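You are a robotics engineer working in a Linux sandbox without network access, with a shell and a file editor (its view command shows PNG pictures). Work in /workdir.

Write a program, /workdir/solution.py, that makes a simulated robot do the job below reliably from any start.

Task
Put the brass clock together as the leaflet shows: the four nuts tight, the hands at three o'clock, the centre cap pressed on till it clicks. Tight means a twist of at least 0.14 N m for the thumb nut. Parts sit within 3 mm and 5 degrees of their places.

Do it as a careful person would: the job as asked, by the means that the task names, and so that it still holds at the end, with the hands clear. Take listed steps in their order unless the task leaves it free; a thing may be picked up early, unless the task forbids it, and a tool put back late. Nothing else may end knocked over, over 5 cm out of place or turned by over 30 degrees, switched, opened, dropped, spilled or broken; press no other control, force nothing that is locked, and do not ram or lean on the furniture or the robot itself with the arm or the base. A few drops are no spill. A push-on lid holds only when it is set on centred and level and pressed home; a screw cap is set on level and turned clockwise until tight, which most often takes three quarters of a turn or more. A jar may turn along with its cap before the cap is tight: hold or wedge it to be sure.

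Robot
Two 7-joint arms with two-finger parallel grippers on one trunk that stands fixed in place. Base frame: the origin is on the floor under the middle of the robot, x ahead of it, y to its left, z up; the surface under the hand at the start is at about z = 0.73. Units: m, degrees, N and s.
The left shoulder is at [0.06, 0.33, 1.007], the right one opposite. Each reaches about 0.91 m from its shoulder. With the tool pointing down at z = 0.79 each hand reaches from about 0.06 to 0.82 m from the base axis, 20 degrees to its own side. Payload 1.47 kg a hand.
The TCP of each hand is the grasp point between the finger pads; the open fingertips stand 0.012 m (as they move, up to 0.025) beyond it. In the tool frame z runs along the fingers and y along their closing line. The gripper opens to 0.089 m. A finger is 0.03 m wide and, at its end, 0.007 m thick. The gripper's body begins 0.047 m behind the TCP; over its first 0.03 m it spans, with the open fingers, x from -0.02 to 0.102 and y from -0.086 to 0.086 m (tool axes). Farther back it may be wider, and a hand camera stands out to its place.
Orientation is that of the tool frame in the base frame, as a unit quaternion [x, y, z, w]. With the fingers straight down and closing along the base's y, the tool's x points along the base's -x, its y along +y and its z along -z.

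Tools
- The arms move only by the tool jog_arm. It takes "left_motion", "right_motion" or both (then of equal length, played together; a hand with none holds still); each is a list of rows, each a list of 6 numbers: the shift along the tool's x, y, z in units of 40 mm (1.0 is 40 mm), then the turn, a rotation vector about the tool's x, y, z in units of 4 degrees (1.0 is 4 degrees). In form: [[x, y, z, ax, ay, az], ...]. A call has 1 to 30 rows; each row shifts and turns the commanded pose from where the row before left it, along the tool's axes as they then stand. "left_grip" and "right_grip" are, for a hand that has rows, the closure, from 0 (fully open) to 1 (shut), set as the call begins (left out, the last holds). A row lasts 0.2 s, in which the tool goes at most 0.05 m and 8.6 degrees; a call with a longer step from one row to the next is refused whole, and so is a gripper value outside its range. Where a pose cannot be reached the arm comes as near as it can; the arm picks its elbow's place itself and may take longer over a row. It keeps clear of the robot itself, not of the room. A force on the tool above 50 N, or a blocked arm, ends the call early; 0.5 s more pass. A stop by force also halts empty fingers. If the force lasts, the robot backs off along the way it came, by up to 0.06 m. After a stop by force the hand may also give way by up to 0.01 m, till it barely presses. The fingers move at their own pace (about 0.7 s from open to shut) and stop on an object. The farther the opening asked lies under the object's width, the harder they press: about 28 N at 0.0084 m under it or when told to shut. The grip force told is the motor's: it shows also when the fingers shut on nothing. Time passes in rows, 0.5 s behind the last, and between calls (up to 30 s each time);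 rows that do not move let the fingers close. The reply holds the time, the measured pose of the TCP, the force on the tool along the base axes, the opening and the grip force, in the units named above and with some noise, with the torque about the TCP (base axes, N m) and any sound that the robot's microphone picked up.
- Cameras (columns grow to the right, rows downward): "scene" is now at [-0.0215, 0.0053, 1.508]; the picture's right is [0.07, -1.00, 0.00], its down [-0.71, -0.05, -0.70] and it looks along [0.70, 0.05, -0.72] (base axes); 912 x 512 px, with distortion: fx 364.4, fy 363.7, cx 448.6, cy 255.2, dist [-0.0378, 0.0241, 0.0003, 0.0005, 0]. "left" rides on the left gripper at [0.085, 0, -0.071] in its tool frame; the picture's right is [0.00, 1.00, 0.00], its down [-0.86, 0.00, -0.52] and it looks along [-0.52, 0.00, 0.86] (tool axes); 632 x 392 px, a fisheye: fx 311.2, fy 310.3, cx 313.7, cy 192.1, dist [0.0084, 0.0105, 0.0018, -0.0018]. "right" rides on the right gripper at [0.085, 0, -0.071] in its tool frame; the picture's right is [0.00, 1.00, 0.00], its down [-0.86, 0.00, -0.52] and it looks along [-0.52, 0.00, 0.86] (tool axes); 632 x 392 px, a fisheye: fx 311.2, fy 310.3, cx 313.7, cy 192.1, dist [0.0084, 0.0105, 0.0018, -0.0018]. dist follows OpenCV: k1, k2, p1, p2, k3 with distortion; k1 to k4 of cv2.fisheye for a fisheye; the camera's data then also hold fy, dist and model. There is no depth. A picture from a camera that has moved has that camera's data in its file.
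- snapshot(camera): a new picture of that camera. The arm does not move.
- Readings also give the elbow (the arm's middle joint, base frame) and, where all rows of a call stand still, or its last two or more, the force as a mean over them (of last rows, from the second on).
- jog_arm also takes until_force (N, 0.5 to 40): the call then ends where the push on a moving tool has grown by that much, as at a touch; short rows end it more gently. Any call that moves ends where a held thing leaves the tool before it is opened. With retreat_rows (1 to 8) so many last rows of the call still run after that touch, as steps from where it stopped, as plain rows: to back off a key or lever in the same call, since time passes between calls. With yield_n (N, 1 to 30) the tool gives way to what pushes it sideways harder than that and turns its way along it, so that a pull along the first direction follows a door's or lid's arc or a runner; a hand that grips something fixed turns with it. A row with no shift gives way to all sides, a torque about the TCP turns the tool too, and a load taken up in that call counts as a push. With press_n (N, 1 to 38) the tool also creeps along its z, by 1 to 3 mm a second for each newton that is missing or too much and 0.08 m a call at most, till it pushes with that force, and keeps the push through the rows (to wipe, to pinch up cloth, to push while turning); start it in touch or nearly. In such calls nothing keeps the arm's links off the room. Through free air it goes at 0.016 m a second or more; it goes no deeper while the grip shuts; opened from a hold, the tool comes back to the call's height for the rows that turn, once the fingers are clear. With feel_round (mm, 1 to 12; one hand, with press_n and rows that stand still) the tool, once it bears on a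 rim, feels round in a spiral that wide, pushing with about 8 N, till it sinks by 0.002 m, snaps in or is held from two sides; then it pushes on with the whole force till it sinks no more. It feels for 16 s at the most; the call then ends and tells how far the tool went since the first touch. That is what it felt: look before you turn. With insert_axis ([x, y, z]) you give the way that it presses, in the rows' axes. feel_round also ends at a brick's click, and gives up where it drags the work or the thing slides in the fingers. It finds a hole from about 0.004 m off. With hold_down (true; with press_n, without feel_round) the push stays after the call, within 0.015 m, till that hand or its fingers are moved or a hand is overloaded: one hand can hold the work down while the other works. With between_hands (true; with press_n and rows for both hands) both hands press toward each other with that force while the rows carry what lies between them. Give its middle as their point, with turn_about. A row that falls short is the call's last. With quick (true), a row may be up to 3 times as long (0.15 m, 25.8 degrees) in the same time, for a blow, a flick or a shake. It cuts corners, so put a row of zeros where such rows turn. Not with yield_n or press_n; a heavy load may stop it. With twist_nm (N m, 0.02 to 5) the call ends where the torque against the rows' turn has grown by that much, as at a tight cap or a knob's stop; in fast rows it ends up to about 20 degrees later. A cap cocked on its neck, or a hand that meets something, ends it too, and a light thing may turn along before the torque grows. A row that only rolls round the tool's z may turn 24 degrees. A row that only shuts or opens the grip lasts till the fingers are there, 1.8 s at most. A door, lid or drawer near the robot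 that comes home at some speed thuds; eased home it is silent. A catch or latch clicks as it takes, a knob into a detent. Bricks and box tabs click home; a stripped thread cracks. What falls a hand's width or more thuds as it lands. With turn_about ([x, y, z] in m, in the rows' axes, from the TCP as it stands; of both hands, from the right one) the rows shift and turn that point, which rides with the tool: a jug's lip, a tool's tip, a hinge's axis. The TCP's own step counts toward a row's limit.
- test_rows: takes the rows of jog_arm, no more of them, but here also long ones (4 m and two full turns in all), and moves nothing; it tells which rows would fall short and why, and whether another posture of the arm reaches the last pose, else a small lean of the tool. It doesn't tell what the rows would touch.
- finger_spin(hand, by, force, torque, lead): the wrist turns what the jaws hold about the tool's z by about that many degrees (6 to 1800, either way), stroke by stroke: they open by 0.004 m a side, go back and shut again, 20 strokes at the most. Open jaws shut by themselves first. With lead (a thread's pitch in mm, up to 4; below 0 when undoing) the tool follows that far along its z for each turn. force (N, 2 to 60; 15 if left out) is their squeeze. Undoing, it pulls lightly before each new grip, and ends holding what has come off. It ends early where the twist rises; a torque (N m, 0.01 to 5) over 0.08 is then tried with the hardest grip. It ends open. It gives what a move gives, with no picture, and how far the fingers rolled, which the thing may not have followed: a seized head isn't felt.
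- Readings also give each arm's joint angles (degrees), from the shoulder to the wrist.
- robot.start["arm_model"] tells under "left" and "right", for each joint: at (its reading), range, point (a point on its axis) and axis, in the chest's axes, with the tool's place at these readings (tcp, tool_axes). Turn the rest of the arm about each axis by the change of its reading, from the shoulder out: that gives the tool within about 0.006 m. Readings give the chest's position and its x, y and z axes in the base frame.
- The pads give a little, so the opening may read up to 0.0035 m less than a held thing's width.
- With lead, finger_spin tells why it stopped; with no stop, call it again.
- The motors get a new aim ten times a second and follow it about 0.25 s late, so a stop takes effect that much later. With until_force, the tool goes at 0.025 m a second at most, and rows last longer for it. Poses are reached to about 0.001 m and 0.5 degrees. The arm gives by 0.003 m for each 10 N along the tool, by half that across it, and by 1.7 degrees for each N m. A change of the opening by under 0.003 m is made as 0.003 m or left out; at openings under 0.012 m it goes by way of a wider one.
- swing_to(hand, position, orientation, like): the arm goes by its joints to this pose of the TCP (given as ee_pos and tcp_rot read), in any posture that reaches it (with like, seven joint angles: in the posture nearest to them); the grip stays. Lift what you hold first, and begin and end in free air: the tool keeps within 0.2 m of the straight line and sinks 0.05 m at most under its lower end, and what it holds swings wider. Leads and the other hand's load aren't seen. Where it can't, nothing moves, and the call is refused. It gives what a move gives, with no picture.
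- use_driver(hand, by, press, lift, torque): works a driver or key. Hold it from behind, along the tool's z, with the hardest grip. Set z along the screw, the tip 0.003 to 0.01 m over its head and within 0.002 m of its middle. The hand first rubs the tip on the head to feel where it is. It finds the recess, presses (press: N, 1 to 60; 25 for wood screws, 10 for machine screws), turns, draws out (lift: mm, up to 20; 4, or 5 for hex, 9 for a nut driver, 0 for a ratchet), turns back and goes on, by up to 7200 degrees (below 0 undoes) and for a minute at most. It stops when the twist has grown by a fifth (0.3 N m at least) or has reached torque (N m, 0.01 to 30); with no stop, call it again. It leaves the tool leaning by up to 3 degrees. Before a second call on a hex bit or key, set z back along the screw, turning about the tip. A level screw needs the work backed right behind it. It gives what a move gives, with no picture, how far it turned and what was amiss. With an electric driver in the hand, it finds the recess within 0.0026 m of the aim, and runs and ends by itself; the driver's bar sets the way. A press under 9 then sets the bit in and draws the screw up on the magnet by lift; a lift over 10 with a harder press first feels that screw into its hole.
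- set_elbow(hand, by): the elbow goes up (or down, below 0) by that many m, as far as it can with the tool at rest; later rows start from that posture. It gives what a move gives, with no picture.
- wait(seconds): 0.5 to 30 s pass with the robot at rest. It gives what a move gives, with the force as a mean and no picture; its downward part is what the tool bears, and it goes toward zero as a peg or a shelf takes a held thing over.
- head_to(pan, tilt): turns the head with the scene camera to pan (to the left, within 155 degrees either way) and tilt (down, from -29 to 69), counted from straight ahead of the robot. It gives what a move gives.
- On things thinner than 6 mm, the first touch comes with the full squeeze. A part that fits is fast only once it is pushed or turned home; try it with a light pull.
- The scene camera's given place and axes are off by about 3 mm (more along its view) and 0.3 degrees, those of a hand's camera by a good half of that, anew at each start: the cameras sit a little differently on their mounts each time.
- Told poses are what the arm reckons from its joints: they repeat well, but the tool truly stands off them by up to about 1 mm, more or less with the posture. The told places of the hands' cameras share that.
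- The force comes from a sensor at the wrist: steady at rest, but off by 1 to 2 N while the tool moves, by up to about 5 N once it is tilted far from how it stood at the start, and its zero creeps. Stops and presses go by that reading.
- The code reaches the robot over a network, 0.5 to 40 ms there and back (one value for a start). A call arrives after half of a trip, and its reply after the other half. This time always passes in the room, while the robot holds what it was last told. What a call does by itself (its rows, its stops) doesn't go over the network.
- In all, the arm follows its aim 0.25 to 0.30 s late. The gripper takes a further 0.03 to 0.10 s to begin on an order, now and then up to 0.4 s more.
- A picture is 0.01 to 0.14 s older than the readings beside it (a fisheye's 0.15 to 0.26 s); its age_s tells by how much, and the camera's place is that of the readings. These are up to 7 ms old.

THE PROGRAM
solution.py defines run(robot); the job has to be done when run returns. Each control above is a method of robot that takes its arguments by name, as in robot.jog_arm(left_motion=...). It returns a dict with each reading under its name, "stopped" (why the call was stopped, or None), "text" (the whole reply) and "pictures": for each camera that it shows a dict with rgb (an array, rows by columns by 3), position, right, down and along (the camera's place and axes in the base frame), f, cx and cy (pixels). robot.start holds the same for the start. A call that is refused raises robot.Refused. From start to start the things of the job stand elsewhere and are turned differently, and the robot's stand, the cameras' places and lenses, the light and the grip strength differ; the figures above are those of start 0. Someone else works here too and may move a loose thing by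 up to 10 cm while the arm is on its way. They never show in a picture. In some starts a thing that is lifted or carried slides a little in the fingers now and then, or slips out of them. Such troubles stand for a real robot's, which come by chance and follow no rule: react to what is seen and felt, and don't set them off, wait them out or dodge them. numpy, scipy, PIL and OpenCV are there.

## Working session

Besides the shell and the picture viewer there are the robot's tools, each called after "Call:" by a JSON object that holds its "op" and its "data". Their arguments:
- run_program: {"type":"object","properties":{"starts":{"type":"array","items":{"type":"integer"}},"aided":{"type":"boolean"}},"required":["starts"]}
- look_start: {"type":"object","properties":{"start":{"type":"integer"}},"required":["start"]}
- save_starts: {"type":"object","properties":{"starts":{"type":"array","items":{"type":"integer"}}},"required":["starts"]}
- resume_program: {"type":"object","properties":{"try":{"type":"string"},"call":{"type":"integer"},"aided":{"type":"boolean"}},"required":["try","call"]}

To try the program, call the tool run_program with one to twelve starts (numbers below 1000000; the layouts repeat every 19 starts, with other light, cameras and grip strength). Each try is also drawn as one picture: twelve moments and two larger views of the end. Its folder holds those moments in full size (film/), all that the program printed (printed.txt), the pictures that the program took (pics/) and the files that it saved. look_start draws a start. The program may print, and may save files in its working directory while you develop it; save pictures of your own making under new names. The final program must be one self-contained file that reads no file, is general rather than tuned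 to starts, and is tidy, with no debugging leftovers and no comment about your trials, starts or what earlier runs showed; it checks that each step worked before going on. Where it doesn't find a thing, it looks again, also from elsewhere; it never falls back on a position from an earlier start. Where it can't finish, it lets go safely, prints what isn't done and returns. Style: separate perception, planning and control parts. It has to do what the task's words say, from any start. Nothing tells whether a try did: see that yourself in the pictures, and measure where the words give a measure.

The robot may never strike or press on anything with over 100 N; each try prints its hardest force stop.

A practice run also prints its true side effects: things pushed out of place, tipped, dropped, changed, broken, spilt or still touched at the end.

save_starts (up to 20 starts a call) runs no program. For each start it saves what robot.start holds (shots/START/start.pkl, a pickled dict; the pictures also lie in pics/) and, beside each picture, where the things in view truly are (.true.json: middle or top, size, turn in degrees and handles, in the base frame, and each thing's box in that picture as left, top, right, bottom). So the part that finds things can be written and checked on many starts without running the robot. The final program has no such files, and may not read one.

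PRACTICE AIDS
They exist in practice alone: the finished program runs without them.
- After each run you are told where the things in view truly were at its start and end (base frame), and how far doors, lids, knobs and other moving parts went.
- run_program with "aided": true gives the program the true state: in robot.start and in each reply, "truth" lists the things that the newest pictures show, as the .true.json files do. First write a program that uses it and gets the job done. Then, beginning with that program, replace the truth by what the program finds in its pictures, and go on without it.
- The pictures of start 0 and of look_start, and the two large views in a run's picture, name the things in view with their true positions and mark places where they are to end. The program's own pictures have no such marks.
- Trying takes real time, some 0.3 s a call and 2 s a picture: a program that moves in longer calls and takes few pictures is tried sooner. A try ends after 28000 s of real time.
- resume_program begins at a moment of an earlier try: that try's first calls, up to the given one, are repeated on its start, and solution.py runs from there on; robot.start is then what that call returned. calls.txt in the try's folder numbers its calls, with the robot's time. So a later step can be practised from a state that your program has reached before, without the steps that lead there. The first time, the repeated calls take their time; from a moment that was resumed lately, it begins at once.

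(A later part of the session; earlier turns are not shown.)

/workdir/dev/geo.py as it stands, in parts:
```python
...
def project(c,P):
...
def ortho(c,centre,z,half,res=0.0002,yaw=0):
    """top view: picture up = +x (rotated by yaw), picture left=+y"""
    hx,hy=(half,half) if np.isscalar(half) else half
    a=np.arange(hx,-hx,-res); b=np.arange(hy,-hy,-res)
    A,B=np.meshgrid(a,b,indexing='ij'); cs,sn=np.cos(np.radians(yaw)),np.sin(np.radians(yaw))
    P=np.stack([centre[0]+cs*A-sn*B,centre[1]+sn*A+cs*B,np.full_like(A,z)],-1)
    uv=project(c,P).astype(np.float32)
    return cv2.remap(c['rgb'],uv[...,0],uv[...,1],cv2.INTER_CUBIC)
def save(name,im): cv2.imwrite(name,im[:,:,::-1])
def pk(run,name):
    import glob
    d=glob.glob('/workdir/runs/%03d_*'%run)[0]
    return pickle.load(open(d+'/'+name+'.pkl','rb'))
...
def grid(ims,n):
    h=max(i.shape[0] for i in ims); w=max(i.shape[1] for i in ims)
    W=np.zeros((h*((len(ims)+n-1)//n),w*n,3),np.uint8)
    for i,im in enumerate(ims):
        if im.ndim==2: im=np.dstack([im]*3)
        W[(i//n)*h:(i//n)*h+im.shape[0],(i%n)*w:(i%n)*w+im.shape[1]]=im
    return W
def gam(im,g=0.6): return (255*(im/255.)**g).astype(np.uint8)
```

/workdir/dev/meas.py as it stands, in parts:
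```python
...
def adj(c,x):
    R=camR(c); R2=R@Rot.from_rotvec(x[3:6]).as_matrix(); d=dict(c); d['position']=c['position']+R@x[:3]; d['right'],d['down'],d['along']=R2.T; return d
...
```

Call:
{"op": "run_program", "data": {"starts": [0], "aided": true}}

```text
start 0: the program ran to its end; ended at 52 s after 34 calls; force stops 0; side effects: none; picture: runs/006_start0/film.png
truly, at the start (base frame, m): clock back plate middle [0.798, 0.038, 0.783], turned -108.0 degrees; spring barrel middle [0.72, 0.416, 0.767], turned -77.0 degrees; escape wheel middle [0.65, 0.308, 0.767], turned -77.0 degrees; clock anchor middle [0.63, 0.392, 0.767], turned -77.0 degrees; large clock wheel middle [0.741, 0.324, 0.767], turned -77.0 degrees; medium clock wheel middle [0.761, 0.241, 0.767], turned -77.0 degrees; hour wheel middle [0.668, 0.23, 0.752], turned -77.0 degrees; clock pillar middle [0.651, -0.107, 0.767], turned -95.0 degrees; clock pillar middle [0.647, -0.152, 0.767], turned -95.0 degrees; clock pillar middle [0.644, -0.196, 0.767], turned -95.0 degrees; clock pillar middle [0.64, -0.241, 0.767], turned -95.0 degrees; hour hand middle [0.616, -0.288, 0.748], turned -95.0 degrees; minute hand middle [0.62, -0.33, 0.748], turned -95.0 degrees; clock front plate middle [0.798, -0.14, 0.752], turned -90.0 degrees; clock dial middle [0.824, -0.324, 0.739], turned -110.0 degrees; thumb nut middle [0.593, -0.102, 0.75], turned -95.0 degrees
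truly, at the end (base frame, m): clock back plate middle [0.798, 0.038, 0.783], turned -108.0 degrees; spring barrel middle [0.72, 0.416, 0.767], turned -77.0 degrees; escape wheel middle [0.65, 0.308, 0.767], turned -77.0 degrees; clock anchor middle [0.63, 0.392, 0.767], turned -77.0 degrees; large clock wheel middle [0.741, 0.324, 0.767], turned -77.0 degrees; medium clock wheel middle [0.761, 0.241, 0.767], turned -77.0 degrees; hour wheel middle [0.668, 0.23, 0.752], turned -77.0 degrees; clock pillar middle [0.651, -0.107, 0.767], turned -95.0 degrees; clock pillar middle [0.647, -0.152, 0.767], turned -95.0 degrees; clock pillar middle [0.644, -0.196, 0.767], turned -95.0 degrees; clock pillar middle [0.64, -0.241, 0.767], turned -95.0 degrees; hour hand middle [0.616, -0.288, 0.748], turned -95.0 degrees; minute hand middle [0.62, -0.33, 0.748], turned -95.0 degrees; clock front plate middle [0.798, -0.14, 0.752], turned -90.0 degrees; clock dial middle [0.824, -0.324, 0.739], turned -110.0 degrees; thumb nut middle [0.593, -0.102, 0.75], turned -95.0 degrees
07 q [12.9, 36.3, 9.2, 95.2, -7.3, 49.6, 5.5]
left t=33.9 to [0.62  0.12  0.765] err mm [1.1 0.1 1.7] deg [-0.2 -0.4 -0.2] F [0.0, 0.0, 0.0] w 0.0107 q [12.9, 39.4, 8.9, 96.2, -7.9, 44.5, 5.2]
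STOP stopped in row 12 (left hand): the force on the tool changed by as much as was asked; the commanded pose now lies on the row's line, as far along as the tool got
left t=36.7 to [0.62 0.12 0.74] err mm [ 0.5  0.  16. ] deg [0.  0.2 0.1] F [-0.2, -0.4, 0.5] w 0.0107 q [13.1, 40.5, 8.7, 96.3, -8.0, 43.5, 5.4]
left t=37.8 to [0.62 0.12 0.8 ] err mm [-0.7  0.4 -0.7] deg [ 0.4 -0.1 -0.1] F [-0.2, 0.3, -0.1] w 0.0107 q [12.5, 30.8, 8.7, 107.6, -8.8, 32.2, 6.6]
left t=39.4 to [0.62  0.12  0.765] err mm [0.2 0.1 1.1] deg [-0.1 -0.  -0.1] F [0.0, 0.2, -0.1] w 0.0107 q [12.7, 34.8, 8.1, 107.6, -9.3, 28.0, 6.7]
STOP stopped in row 10 (left hand): the force on the tool changed by as much as was asked; the commanded pose now lies on the row's line, as far along as the tool got
left t=42.0 to [0.62 0.12 0.74] err mm [ 0.9 -0.1 18.1] deg [0. 0. 0.] F [-0.3, 0.2, 0.4] w 0.0107 q [12.9, 35.8, 7.9, 107.4, -9.5, 27.2, 6.9]
left t=42.9 to [0.62 0.12 0.8 ] err mm [-0.5  0.7 -0.2] deg [-0.1  0.3  0.2] F [0.2, 0.7, 0.2] w 0.0107 q [12.9, 27.9, 7.2, 117.2, -10.5, 15.5, 8.5]
left t=44.7 to [0.62  0.12  0.765] err mm [ 0.4 -1.  -0.9] deg [ 0.  -0.3  0.3] F [0.0, 0.4, -0.5] w 0.0107 q [15.1, 32.7, 4.7, 116.9, -12.1, 10.4, 10.3]
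STOP stopped in row 6 (left hand): the force on the tool changed by as much as was asked; the commanded pose now lies on the row's line, as far along as the tool got
left t=46.5 to [0.62 0.12 0.74] err mm [ 0.1 -0.7 19.8] deg [0. 0. 0.] F [-0.1, 0.2, 0.5] w 0.0107 q [15.2, 33.3, 4.5, 116.8, -12.2, 9.9, 10.4]
left t=47.6 to [0.62 0.12 0.8 ] err mm [-0.2  0.4 -0.1] deg [-0.2  0.5 -0.3] F [-0.1, 0.0, -0.2] w 0.0107 q [16.3, 27.4, 2.3, 124.4, -13.5, -1.4, 11.4]
left t=48.3 to [0.62  0.12  0.765] err mm [0.8 0.6 0.7] deg [ 0.2 -0.4  0.2] F [-0.4, 0.6, -0.6] w 0.0107 q [21.2, 32.8, -2.9, 123.8, -13.4, -7.0, 13.0]
STOP stopped in row 8 (left hand): the force on the tool changed by as much as was asked; the commanded pose now lies on the row's line, as far along as the tool got
left t=50.4 to [0.62 0.12 0.74] err mm [ 0.5  0.4 20.3] deg [ 0.1  0.2 -0.1] F [0.1, 0.0, -0.1] w 0.0107 q [21.2, 33.6, -2.9, 123.5, -13.4, -7.4, 12.9]
left t=51.9 to [0.62 0.12 0.9 ] err mm [-0.7 -0.1  0.3] deg [-0.1  0.  -0. ] F [0.3, 0.2, -0.3] w 0.0107 q [12.2, 14.1, 7.9, 124.0, -8.9, 12.0, 7.6]
```

```bash
cd /workdir; cat > dev/v.py <<'EOF'
from meas import *
ims=[]
for n,ax in (('f0',0),('f1',1),('f2',1)):
    d=pk(6,n); c=d['pic']; p=np.array(d['read']['left_ee_pos']); 
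    a=np.arange(-0.09,0.09,0.0003); b=np.arange(0.12,-0.04,-0.0003); B,A=np.meshgrid(b,a,indexing='ij')
    P=np.stack([p[0]+A,p[1]+0*A,p[2]+B],-1); uv=project(c,P).astype(np.float32); im=gam(cv2.remap(c['rgb'],uv[...,0],uv[...,1],cv2.INTER_CUBIC),0.5)
    for k in np.arange(0,600,100/3):
        if k<533: im[int(k),::5]=(255,0,0)
        im[::5,int(k)]=(255,0,0)
    im[400,:]=im[:,300]=(255,255,0); ims.append(im)
ims+=[pk(6,n)['pic']['rgb'] for n in ('sl','sm','sr')]
save('pics/a.png',grid(ims,3)[:930])
EOF
python3 dev/v.py
```

```text
(no output)
```

View /workdir/pics/a.png

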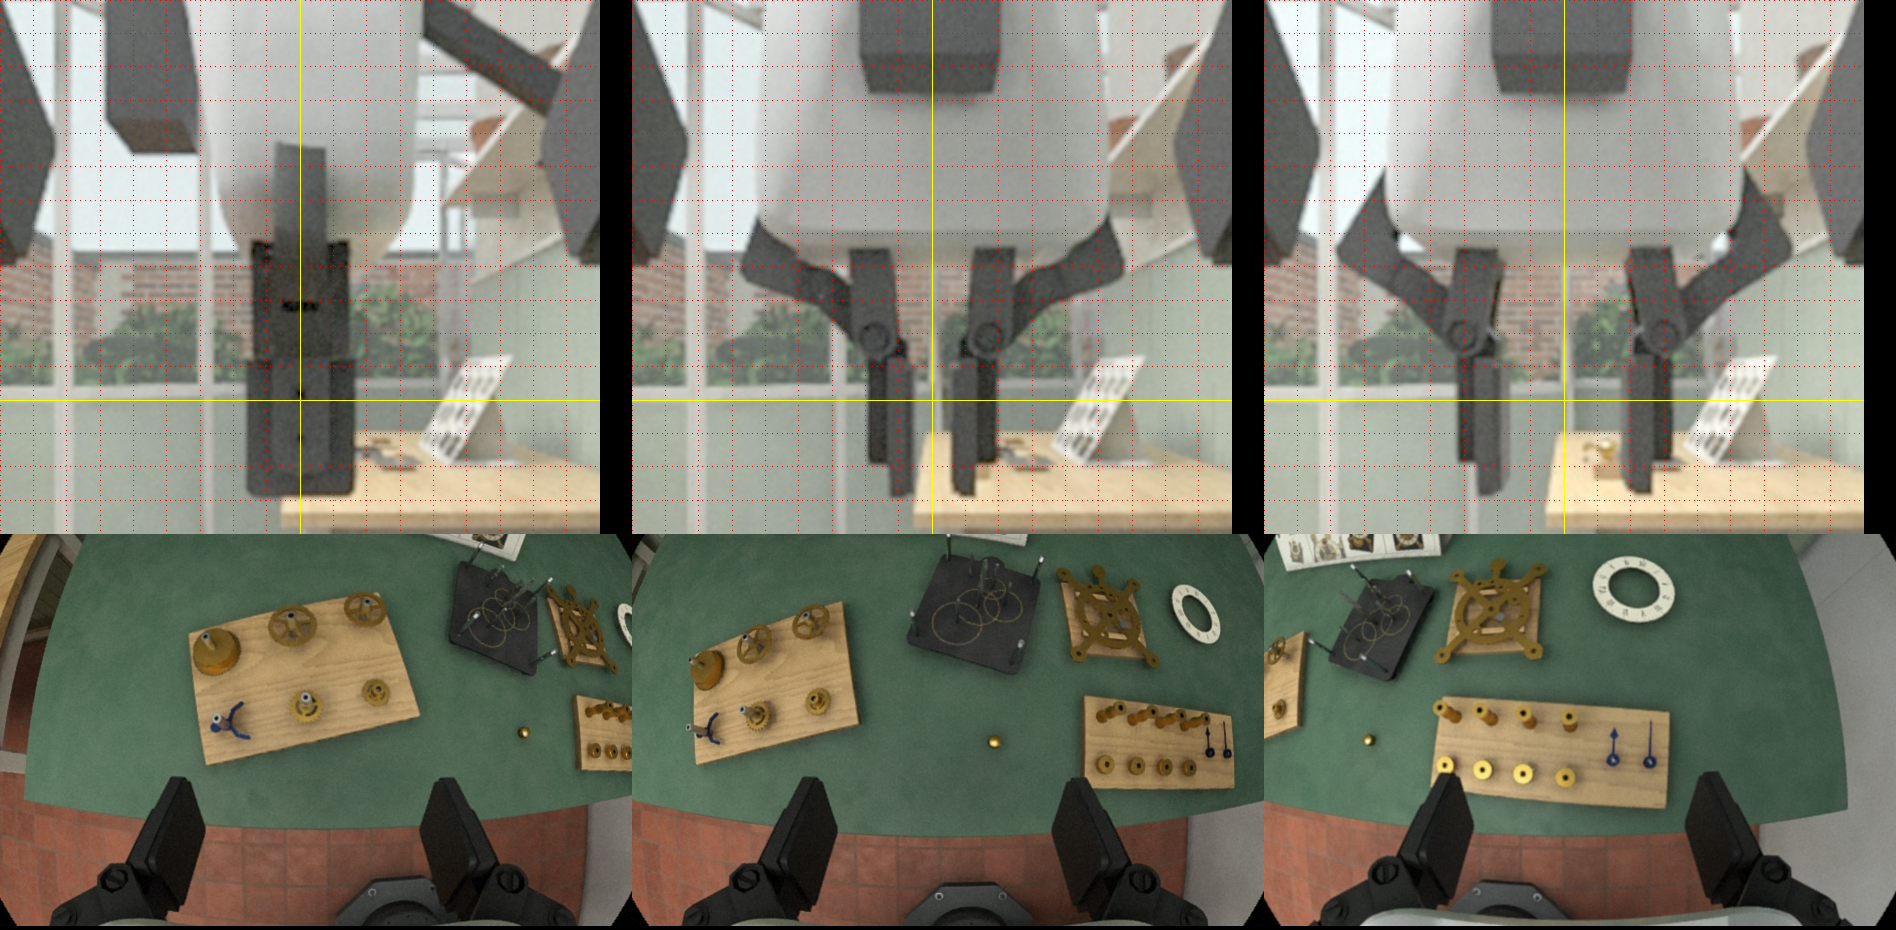

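```bash
cd /workdir; cat > dev/v.py <<'EOF'
from meas import *
cal,cams,C=pickle.load(open('dev/cal9b.pkl','rb'))
def G(im,step):
    for k in np.arange(0,max(im.shape),step).astype(int):
        if k<im.shape[0]: im[k,::5]=(255,0,0)
        if k<im.shape[1]: im[::5,k]=(255,0,0)
    return im
a=G(ortho(pk(6,'sl')['pic'],[0.741,0.324],0.744,(0.15,0.15),0.0005,13),20)
b=G(ortho(pk(6,'sr')['pic'],[0.651,-0.107],0.744,(0.15,0.25),0.0005,-5),20)[:,380:]
# side views (plane through the axis, facing the camera)
def side(c,p,h=0.06,w=0.03,res=0.0002):
    d=np.array(p)-c['position'][:2]; d/=np.linalg.norm(d); n=np.array([d[1],-d[0]])
    B,A=np.meshgrid(np.arange(0.74+h,0.72,-res),np.arange(-w,w,res),indexing='ij')
    P=np.stack([p[0]+A*n[0],p[1]+A*n[1],B],-1); uv=project(c,P).astype(np.float32)
    return G(gam(cv2.remap(c['rgb'],uv[...,0],uv[...,1],cv2.INTER_CUBIC),0.7),50)
s=[side(adj(pk(3,'esc_5')['pic'],cal),[0.5866,0.3058]),side(adj(pk(3,'esc_4')['pic'],cal),[0.5866,0.3058]),side(adj(pk(3,'anchor_5')['pic'],cal),[0.5749,0.3915]),side(pk(3,'nut_5')['pic'],[0.6563,-0.098]),side(pk(3,'nut_5')['pic'],[0.5975,-0.1012]),side(adj(pk(3,'cap_1')['pic'],cal),[0.587,0.041])]
c=gam(ortho(cams[5],C[1],C[1,2],0.1,0.2/600,-3.7),0.6)
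save('pics/a.png',np.vstack([grid([a,b[:,:600],G(c,30)],3),grid(s,6)[:,:1800]]))
EOF
python3 dev/v.py
```

```text
(no output)
```

View /workdir/pics/a.png

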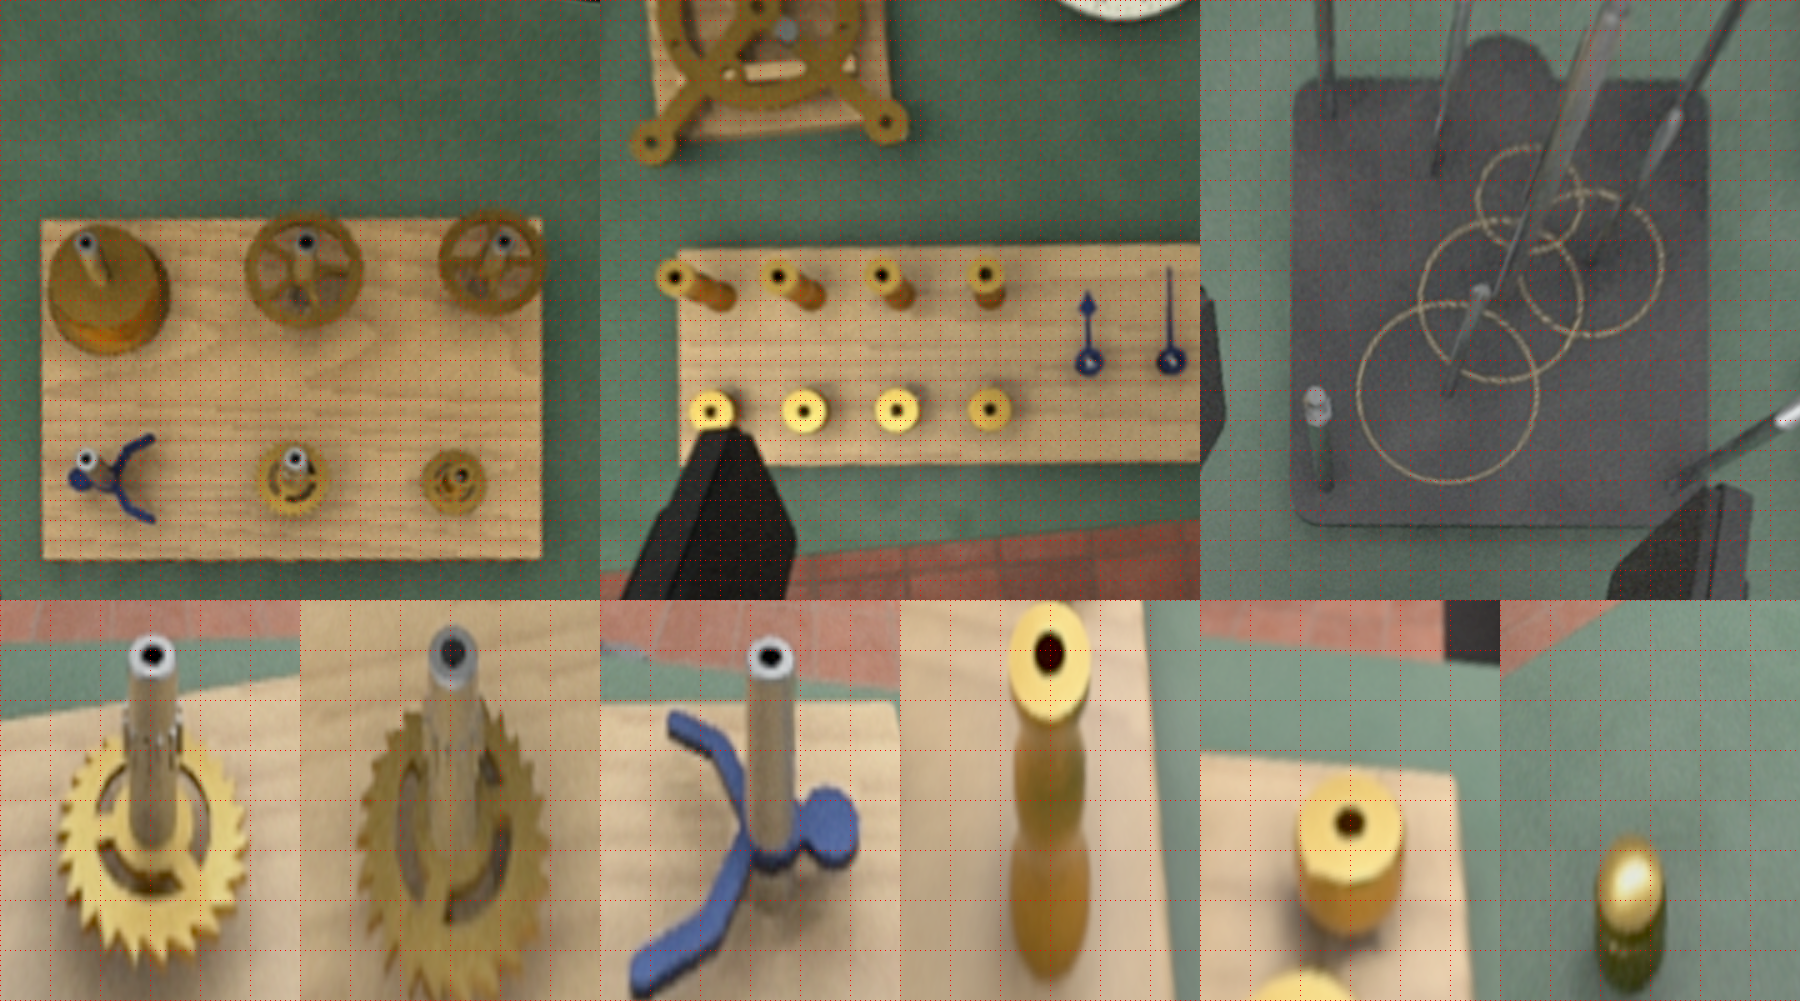

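```bash
cd /workdir; ls; ls dev runs shots shots/3 shots/3/pics; cat dev/geo.py; cat dev/base.py
```

```text
dev
pics
runs
shots
solution.py
start0
dev:
base.py
cal9.pkl
cal9b.pkl
e1.py
e2.py
e3.py
e4.py
e5.py
fp9.pkl
geo.py
kin.py
leaf.py
meas.py
v.py

runs:
002_start3
003_start9
004_start3
005_start3
006_start0

shots:
0
1
10
11
12
13
14
15
16
17
18
2
3
4
5
6
7
8
9

shots/3:
pics
start.pkl

shots/3/pics:
000_left.json
000_left.png
000_left.true.json
000_right.json
000_right.png
000_right.true.json
000_scene.json
000_scene.png
000_scene.true.json
import numpy as np, cv2, json, pickle
from scipy.spatial.transform import Rotation as Rot
def loadpic(path):
    d=json.load(open(path.replace('.png','.json')))
    d={k:(np.array(v) if isinstance(v,list) else v) for k,v in d.items()}
    d['rgb']=cv2.imread(path)[:,:,::-1].copy()
    return d
def camR(c):
    R=np.array([c['right'],c['down'],c['along']],float).T
    u,s,vt=np.linalg.svd(R); return u@vt
def project(c,P):
    P=np.asarray(P,float); q=(P-c['position'])@camR(c)
    k=c['dist']
    if c['model']=='fisheye':
        r=np.hypot(q[...,0],q[...,1]); th=np.arctan2(r,q[...,2]); t2=th*th
        d=th*(1+t2*(k[0]+t2*(k[1]+t2*(k[2]+t2*k[3]))))/np.maximum(r,1e-12)
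        x,y=q[...,0]*d,q[...,1]*d
    else:
        a,b=q[...,0]/q[...,2],q[...,1]/q[...,2]; r2=a*a+b*b
        g=1+r2*(k[0]+r2*(k[1]+r2*k[4]))
        x=a*g+2*k[2]*a*b+k[3]*(r2+2*a*a); y=b*g+k[2]*(r2+2*b*b)+2*k[3]*a*b
    return np.stack([c['f']*x+c['cx'],c['fy']*y+c['cy']],-1)
def ray(c,uv):
    uv=np.asarray(uv,float).reshape(-1,1,2)
    K=np.array([[c['f'],0,c['cx']],[0,c['fy'],c['cy']],[0,0,1]])
    if c['model']=='fisheye': n=cv2.fisheye.undistortPoints(uv,K,np.array(c['dist'],float))
    else: n=cv2.undistortPoints(uv,K,np.array(c['dist'],float))
    n=n.reshape(-1,2); d=np.c_[n,np.ones(len(n))]@camR(c).T
    return d/np.linalg.norm(d,axis=1,keepdims=True)
def onplane(c,uv,z):
    d=ray(c,uv); return c['position']+d*((z-c['position'][2])/d[:,2])[:,None]
def triang(obs):
    A=np.zeros((3,3)); b=np.zeros(3)
    for c,uv in obs:
        d=ray(c,uv)[0]; M=np.eye(3)-np.outer(d,d); A+=M; b+=M@c['position']
    return np.linalg.solve(A,b)
def ortho(c,centre,z,half,res=0.0002,yaw=0):
    """top view: picture up = +x (rotated by yaw), picture left=+y"""
    hx,hy=(half,half) if np.isscalar(half) else half
    a=np.arange(hx,-hx,-res); b=np.arange(hy,-hy,-res)
    A,B=np.meshgrid(a,b,indexing='ij'); cs,sn=np.cos(np.radians(yaw)),np.sin(np.radians(yaw))
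    P=np.stack([centre[0]+cs*A-sn*B,centre[1]+sn*A+cs*B,np.full_like(A,z)],-1)
    uv=project(c,P).astype(np.float32)
    return cv2.remap(c['rgb'],uv[...,0],uv[...,1],cv2.INTER_CUBIC)
def save(name,im): cv2.imwrite(name,im[:,:,::-1])
def pk(run,name):
    import glob
    d=glob.glob('/workdir/runs/%03d_*'%run)[0]
    return pickle.load(open(d+'/'+name+'.pkl','rb'))
def crop(c,P,half=60,k=4,flip=True):
    u,v=project(c,np.array(P,float)); u,v=int(round(u)),int(round(v))
    im=cv2.copyMakeBorder(c['rgb'],400,400,400,400,cv2.BORDER_CONSTANT)[v+400-half:v+400+half,u+400-half:u+400+half]
    return cv2.resize(im,None,fx=k,fy=k,interpolation=cv2.INTER_CUBIC)
def grid(ims,n):
    h=max(i.shape[0] for i in ims); w=max(i.shape[1] for i in ims)
    W=np.zeros((h*((len(ims)+n-1)//n),w*n,3),np.uint8)
    for i,im in enumerate(ims):
        if im.ndim==2: im=np.dstack([im]*3)
        W[(i//n)*h:(i//n)*h+im.shape[0],(i%n)*w:(i%n)*w+im.shape[1]]=im
    return W
def gam(im,g=0.6): return (255*(im/255.)**g).astype(np.uint8)
import numpy as np, cv2, pickle, time
from scipy.spatial.transform import Rotation as Rot
DOWN=np.diag([-1.,1,-1])
def Rz(a): return Rot.from_euler('z',a,degrees=True).as_matrix()
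def Ry(a): return Rot.from_euler('y',a,degrees=True).as_matrix()
def Rx(a): return Rot.from_euler('x',a,degrees=True).as_matrix()
class Bot:
    def __init__(s,robot):
        s.r=robot; s.last=robot.start; s.n=0
    def pose(s,h):
        return np.array(s.last[h+'_ee_pos'],float),Rot.from_quat(s.last[h+'_tcp_rot']).as_matrix()
    def rows(s,p0,R0,p1,R1,step=0.04,turn=7.0,n=None):
        rv=Rot.from_matrix(R0.T@R1).as_rotvec()
        n=n or max(1,int(np.ceil(max(np.linalg.norm(p1-p0)/step,np.degrees(np.linalg.norm(rv))/turn))))
        out=[]
        for i in range(n):
            R=R0@Rot.from_rotvec(rv*i/n).as_matrix()
            out.append(list(R.T@(p1-p0)/n/0.04)+list(np.degrees(rv)/n/4))
        return out
    def move(s,h,p,R=None,grip=None,step=0.04,**kw):
        p0,R0=s.pose(h); R=R0 if R is None else R; p=np.array(p,float)
        rows=s.rows(p0,R0,p,R,step)
        for i in range(0,len(rows),30):
            a={h+'_motion':rows[i:i+30]}
            if grip is not None: a[h+'_grip']=grip
            s.last=s.r.jog_arm(**a,**kw)
            if s.last['stopped']: print('STOP',s.last['stopped']); break
        p1,R1=s.pose(h)
        print(h,'t=%.1f'%s.last['time_s'],'to',np.round(p,4),'err mm',np.round((p1-p)*1000,1),'deg',np.round(np.degrees(Rot.from_matrix(R1@R.T).as_rotvec()),1),'F',s.last[h+'_force'],'w',s.last[h+'_grip_width'],'q',s.last[h+'_joint angles'])
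        return s.last
    def snap(s,cam,name):
        r=s.r.snapshot(camera=cam); p=r['pictures'][cam]
        pickle.dump({'pic':p,'truth':r.get('truth'),'read':{k:v for k,v in s.last.items() if k not in('pictures','arm_model')}},open(name+'.pkl','wb'))
        return r
def toolR(yaw,tilt=0.0):
    """camera side of the tool points to azimuth yaw; fingers lean that way by tilt"""
    return Rz(yaw)@Ry(-tilt)@np.diag([1.,-1,-1])
SH={'left':np.array([0.06,0.33,1.007]),'right':np.array([0.06,-0.33,1.007])}
def azim(h,p):
    d=np.array(p)[:2]-SH[h][:2]; return np.degrees(np.arctan2(d[1],d[0]))
def swing(b,h,p,R,like=None):
    kw={} if like is None else {'like':[float(x) for x in like]}
    b.last=b.r.swing_to(hand=h,position=[float(x) for x in p],orientation=[float(x) for x in Rot.from_matrix(R).as_quat()],**kw)
    p1,R1=b.pose(h)
    print(h,'swing t=%.1f'%b.last['time_s'],np.round((p1-p)*1000,1),b.last[h+'_joint angles'],b.last['stopped'])
def campose(target,d,yaw,tilt,off=-5):
    """tool pose with the target at distance d, off degrees under the camera's axis"""
    R=toolR(yaw,tilt); a=np.radians(31.2+off)
    v=np.array([-np.sin(a),0,np.cos(a)])*d+[0.085,0,-0.071]
    return np.array(target)-R@v,R
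def truth(robot):
    T={}
    for t in robot.start['truth']: T.setdefault(t['name'],[]).append(t)
    return T
```

```bash
cd /workdir; cat dev/meas.py; cat dev/kin.py; cat dev/e5.py; ls runs/003_start9 runs/006_start0; cat shots/3/pics/000_scene.true.json | head -c 2500
```

```text
import sys; sys.path.insert(0,'/workdir/dev')
from geo import *
from scipy.optimize import least_squares
def adj(c,x):
    R=camR(c); R2=R@Rot.from_rotvec(x[3:6]).as_matrix(); d=dict(c); d['position']=c['position']+R@x[:3]; d['right'],d['down'],d['along']=R2.T; return d
def observe(c,P,T,ridge,reach,sig=0.7):
    key='_b%g'%sig
    if key not in c: c[key]=cv2.GaussianBlur(c['rgb'].astype(np.float32),(0,0),sig)
    uv=project(c,P); t=project(c,P+1e-4*T)-uv; t/=np.linalg.norm(t,axis=1)[:,None]; n=np.c_[t[:,1],-t[:,0]]
    s=np.arange(-reach-1.5,reach+1.51,0.25)
    X=(uv[:,None]+n[:,None]*s[None,:,None]).astype(np.float32)
    pr=cv2.remap(c[key],X[...,0],X[...,1],cv2.INTER_CUBIC)
    if ridge: g=pr[...,0]+pr[...,1]; r=(2*g[:,6:-6]-g[:,:-12]-g[:,12:])
    else: r=np.linalg.norm(pr[:,8:-4]-pr[:,4:-8],axis=2)
    s=s[6:-6]; k=np.argmax(r,1); ok=(k>0)&(k<len(s)-1); k=np.clip(k,1,len(s)-2); i=np.arange(len(k))
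    a,b,d=r[i,k-1],r[i,k],r[i,k+1]; off=s[k]+0.25*0.5*(a-d)/np.minimum(a-2*b+d,-1e-6)
    ok&=(b>6)&(uv[:,0]>3)&(uv[:,0]<628)&(uv[:,1]>3)&(uv[:,1]<388)
    return ok,uv+n*off[:,None],n
def circ(x,y,z,r,n=48):
    a=np.arange(n)*2*np.pi/n
    return np.c_[x+r*np.cos(a),y+r*np.sin(a),np.full(n,z)],np.c_[-np.sin(a),np.cos(a),0*a]
def fitcircle(cs,x0,ridge=False,reaches=(3,2,1.5),fixz=False,n=48,mask=None):
    x=np.array(x0,float)
    for reach in reaches:
        O=[observe(c,*circ(*x,n),ridge,reach) for c in cs]
        if mask is not None: O=[(ok&mask(c,circ(*x,n)[0]),q,nn) for c,(ok,q,nn) in zip(cs,O)]
        f=lambda y:np.concatenate([np.sum((project(c,circ(*y,n)[0])-q)*nn,1)[ok] for c,(ok,q,nn) in zip(cs,O)]+[[(y[2]-x0[2])*(1e7 if fixz else 1)]])
        r=least_squares(f,x,loss='cauchy',f_scale=0.3,x_scale=1e-3); x=r.x
    return x,np.median(np.abs(r.fun))
import numpy as np, pickle
from scipy.spatial.transform import Rotation as Rot
from scipy.optimize import least_squares
class Arm:
    def __init__(s,start,hand):
        m=start['arm_model'][hand]; s.at=np.array(m['at']); s.rng=np.array(m['range']); 
        s.pt=np.array(m['point'])+start['chest position']; s.ax=np.array(m['axis']); s.ax/=np.linalg.norm(s.ax,axis=1)[:,None]
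        s.tcp=np.array(m['tcp'])+start['chest position']; s.R0=np.array(m['tool_axes']).T
    def fk(s,q,pts=False):
        R=np.eye(3); t=np.zeros(3); P=[]
        for i in range(7):
            P.append(R@s.pt[i]+t)
            Ri=Rot.from_rotvec(s.ax[i]*np.radians(q[i]-s.at[i])).as_matrix()
            t=R@(s.pt[i]-Ri@s.pt[i])+t; R=R@Ri
        if pts: return R@s.tcp+t,R@s.R0,np.array(P)
        return R@s.tcp+t,R@s.R0
    def ik(s,p,R,q0=None):
        q0=s.at if q0 is None else np.array(q0)
        def f(q):
            a,B=s.fk(q); return np.r_[(a-p)*1000,Rot.from_matrix(B@R.T).as_rotvec()*200,(q-q0)*1e-3]
        r=least_squares(f,np.clip(q0,s.rng[:,0]+1.1,s.rng[:,1]-1.1),bounds=(s.rng[:,0]+1,s.rng[:,1]-1))
        return r.x,np.linalg.norm(r.fun[:3]),np.linalg.norm(r.fun[3:6])/200*57.3
DOWN=np.diag([-1.,1,-1])
def Rz(a): return Rot.from_euler('z',a,degrees=True).as_matrix()
def Ry(a): return Rot.from_euler('y',a,degrees=True).as_matrix()
def Rx(a): return Rot.from_euler('x',a,degrees=True).as_matrix()
if __name__=='__main__':
    st=pickle.load(open('/workdir/shots/0/start.pkl','rb'))
    for h,sg in (('left',1),('right',-1)):
        a=Arm(st,h)
        for z in (0.74,0.79,0.85,0.9,0.95):
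          out=[]
          for tilt in (0,10,20,30,45,60):
            az=-22*sg
            R=Rz(az)@Ry(-tilt)@DOWN
            d=np.array([np.cos(np.radians(az)),np.sin(np.radians(az)),0])
            lo,hi=0.5,1.0
            for _ in range(10):
                m=(lo+hi)/2; p=np.array([0.06,0.33*sg,z])+d*m
                q,e,er=a.ik(p,R)
                if e<0.3 and er<0.2: lo=m; qq=q
                else: hi=m
            out.append(round(lo,3))
          print(h,z,out,np.round(qq))
def run(robot):
    b=Bot(robot)
    swing(b,'left',[0.55,0.3,0.97],toolR(0,42),[0,0,0,100,0,30,0])
    swing(b,'right',[0.56,-0.25,0.97],toolR(0,42),[0,0,0,100,0,30,0])
    robot.wait(seconds=0.5)
    b.snap('left','sl'); b.snap('right','sr')
    b.move('left',[0.56,0.08,0.97]); robot.wait(seconds=0.5); b.snap('left','sm')
    if abs(robot.start['left_ee_pos'][0]-0.443)>0.0005 or abs(robot.start['left_ee_pos'][1]-0.1346)>0.0005: return
    # fingers of the left hand seen by the right camera
    b.move('right',[0.55,-0.2,1.0],toolR(0,0))
    b.move('left',[0.55,0.06,0.95],toolR(0,0),grip=0.88)
    R=Rz(90)@Ry(-58.8)@DOWN   # camera looks along +y
    p=np.array([0.55,-0.14,0.96])-R@[0.085,0,-0.071]
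    swing(b,'right',p,R); robot.wait(seconds=0.5); b.last=robot.wait(seconds=0.5); b.snap('right','f0')
    b.move('left',[0.55,0.06,0.95],toolR(90,0)); b.last=robot.wait(seconds=0.5); b.snap('right','f1')
    b.move('left',[0.55,0.06,0.95],grip=0.6); b.last=robot.wait(seconds=1); b.snap('right','f2')
    swing(b,'right',[0.5,-0.3,1.0],toolR(0,20))
    for t in (0,10,20,30):
        b.move('left',[0.62,0.12,0.80],toolR(-20,t),grip=0.88)
        b.move('left',[0.62,0.12,0.765],toolR(-20,t))
        b.move('left',[0.62,0.12,0.74],step=0.001,until_force=2)
    b.move('left',[0.62,0.12,0.9])
runs/003_start9:
anchor_0.pkl
anchor_1.pkl
anchor_2.pkl
anchor_3.pkl
anchor_4.pkl
anchor_5.pkl
back_0.pkl
back_1.pkl
back_2.pkl
back_3.pkl
back_4.pkl
back_5.pkl
back_6.pkl
back_7.pkl
barrel_0.pkl
barrel_1.pkl
barrel_2.pkl
barrel_3.pkl
barrel_4.pkl
calls.txt
cap_0.pkl
cap_1.pkl
cap_2.pkl
cap_3.pkl
cap_4.pkl
dial_0.pkl
dial_1.pkl
dial_2.pkl
dial_3.pkl
dial_4.pkl
dial_5.pkl
esc_0.pkl
esc_1.pkl
esc_2.pkl
esc_3.pkl
esc_4.pkl
esc_5.pkl
film
film.png
front_0.pkl
front_1.pkl
front_2.pkl
front_3.pkl
front_4.pkl
hands_0.pkl
hands_1.pkl
hands_2.pkl
hands_3.pkl
hands_4.pkl
hands_5.pkl
hourw_0.pkl
hourw_1.pkl
hourw_2.pkl
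hourw_3.pkl
hourw_4.pkl
hourw_5.pkl
large_0.pkl
large_1.pkl
large_2.pkl
large_3.pkl
large_4.pkl
medium_0.pkl
medium_1.pkl
medium_2.pkl
medium_3.pkl
medium_4.pkl
nut_0.pkl
nut_1.pkl
nut_2.pkl
nut_3.pkl
nut_4.pkl
nut_5.pkl
pics
printed.txt
solution.py

runs/006_start0:
calls.txt
f0.pkl
f1.pkl
f2.pkl
film
film.png
pics
printed.txt
sl.pkl
sm.pkl
solution.py
sr.pkl
{"time_s": 0.0, "things": [{"name": "clock back plate", "centre": [0.757, 0.065, 0.783], "size": [0.14, 0.165, 0.106], "yaw": -99.0, "tilt": 0, "foot_top_z": [0.73, 0.836], "box": [404, 207, 461, 263]}, {"name": "spring barrel", "centre": [0.711, 0.409, 0.767], "size": [0.059, 0.059, 0.045], "yaw": -93.0, "tilt": 0, "foot_top_z": [0.744, 0.789], "box": [300, 234, 323, 254]}, {"name": "escape wheel", "centre": [0.613, 0.324, 0.767], "size": [0.034, 0.034, 0.045], "yaw": -93.0, "tilt": 0, "foot_top_z": [0.744, 0.789], "box": [325, 261, 340, 276]}, {"name": "clock anchor", "centre": [0.618, 0.411, 0.767], "size": [0.042, 0.043, 0.045], "yaw": -93.0, "tilt": 0, "foot_top_z": [0.744, 0.789], "box": [292, 258, 311, 276]}, {"name": "large clock wheel", "centre": [0.706, 0.314, 0.767], "size": [0.053, 0.053, 0.045], "yaw": -93.0, "tilt": 0, "foot_top_z": [0.744, 0.789], "box": [333, 241, 337, 250]}, {"name": "medium clock wheel", "centre": [0.701, 0.229, 0.767], "size": [0.047, 0.047, 0.045], "yaw": -93.0, "tilt": 0, "foot_top_z": [0.744, 0.789], "box": [363, 239, 381, 252]}, {"name": "hour wheel", "centre": [0.609, 0.245, 0.752], "size": [0.031, 0.031, 0.016], "yaw": -93.0, "tilt": 0, "foot_top_z": [0.744, 0.76], "box": [356, 270, 369, 280]}, {"name": "clock pillar", "centre": [0.632, -0.123, 0.767], "size": [0.016, 0.016, 0.046], "yaw": -93.0, "tilt": 0, "foot_top_z": [0.744, 0.79], "box": [499, 258, 507, 274]}, {"name":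 "clock pillar", "centre": [0.63, -0.168, 0.767], "size": [0.016, 0.016, 0.046], "yaw": -93.0, "tilt": 0, "foot_top_z": [0.744, 0.79], "box": [516, 259, 524, 275]}, {"name": "clock pillar", "centre": [0.627, -0.213, 0.767], "size": [0.016, 0.016, 0.046], "yaw": -93.0, "tilt": 0, "foot_top_z": [0.744, 0.79], "box": [532, 260, 542, 276]}, {"name": "clock pillar", "centre": [0.625, -0.258, 0.767], "size": [0.016, 0.016, 0.046], "yaw": -93.0, "tilt": 0, "foot_top_z": [0.744, 0.79], "box": [549, 261, 559, 277]}, {"name": "hour hand", "centre": [0.602, -0.306, 0.748], "size": [0.014, 0.044, 0.008], "yaw": -93.0, "tilt": 0, "foot_top_z": [0.744, 0.752], "box": [570, 276, 576, 289]}, {"name": "minute hand", "centre": [0.606, -0.347, 0.748], "size": [0.014, 0.057, 0.008], "yaw": -93.0, "tilt": 0, "foot_top_z": [0.744, 0.752], "box": [586, 273, 592, 289]}, {"name": "clock front plate", "centre": [0.756, -0.14, 0.752], "size": [0.138, 0.161, 0.008], "yaw": -91.0, "tilt": 0, "foot_top_z": [0.748, 0.756], "box": [481, 218, 531, 259]}, {"name": "clock dial", "
```

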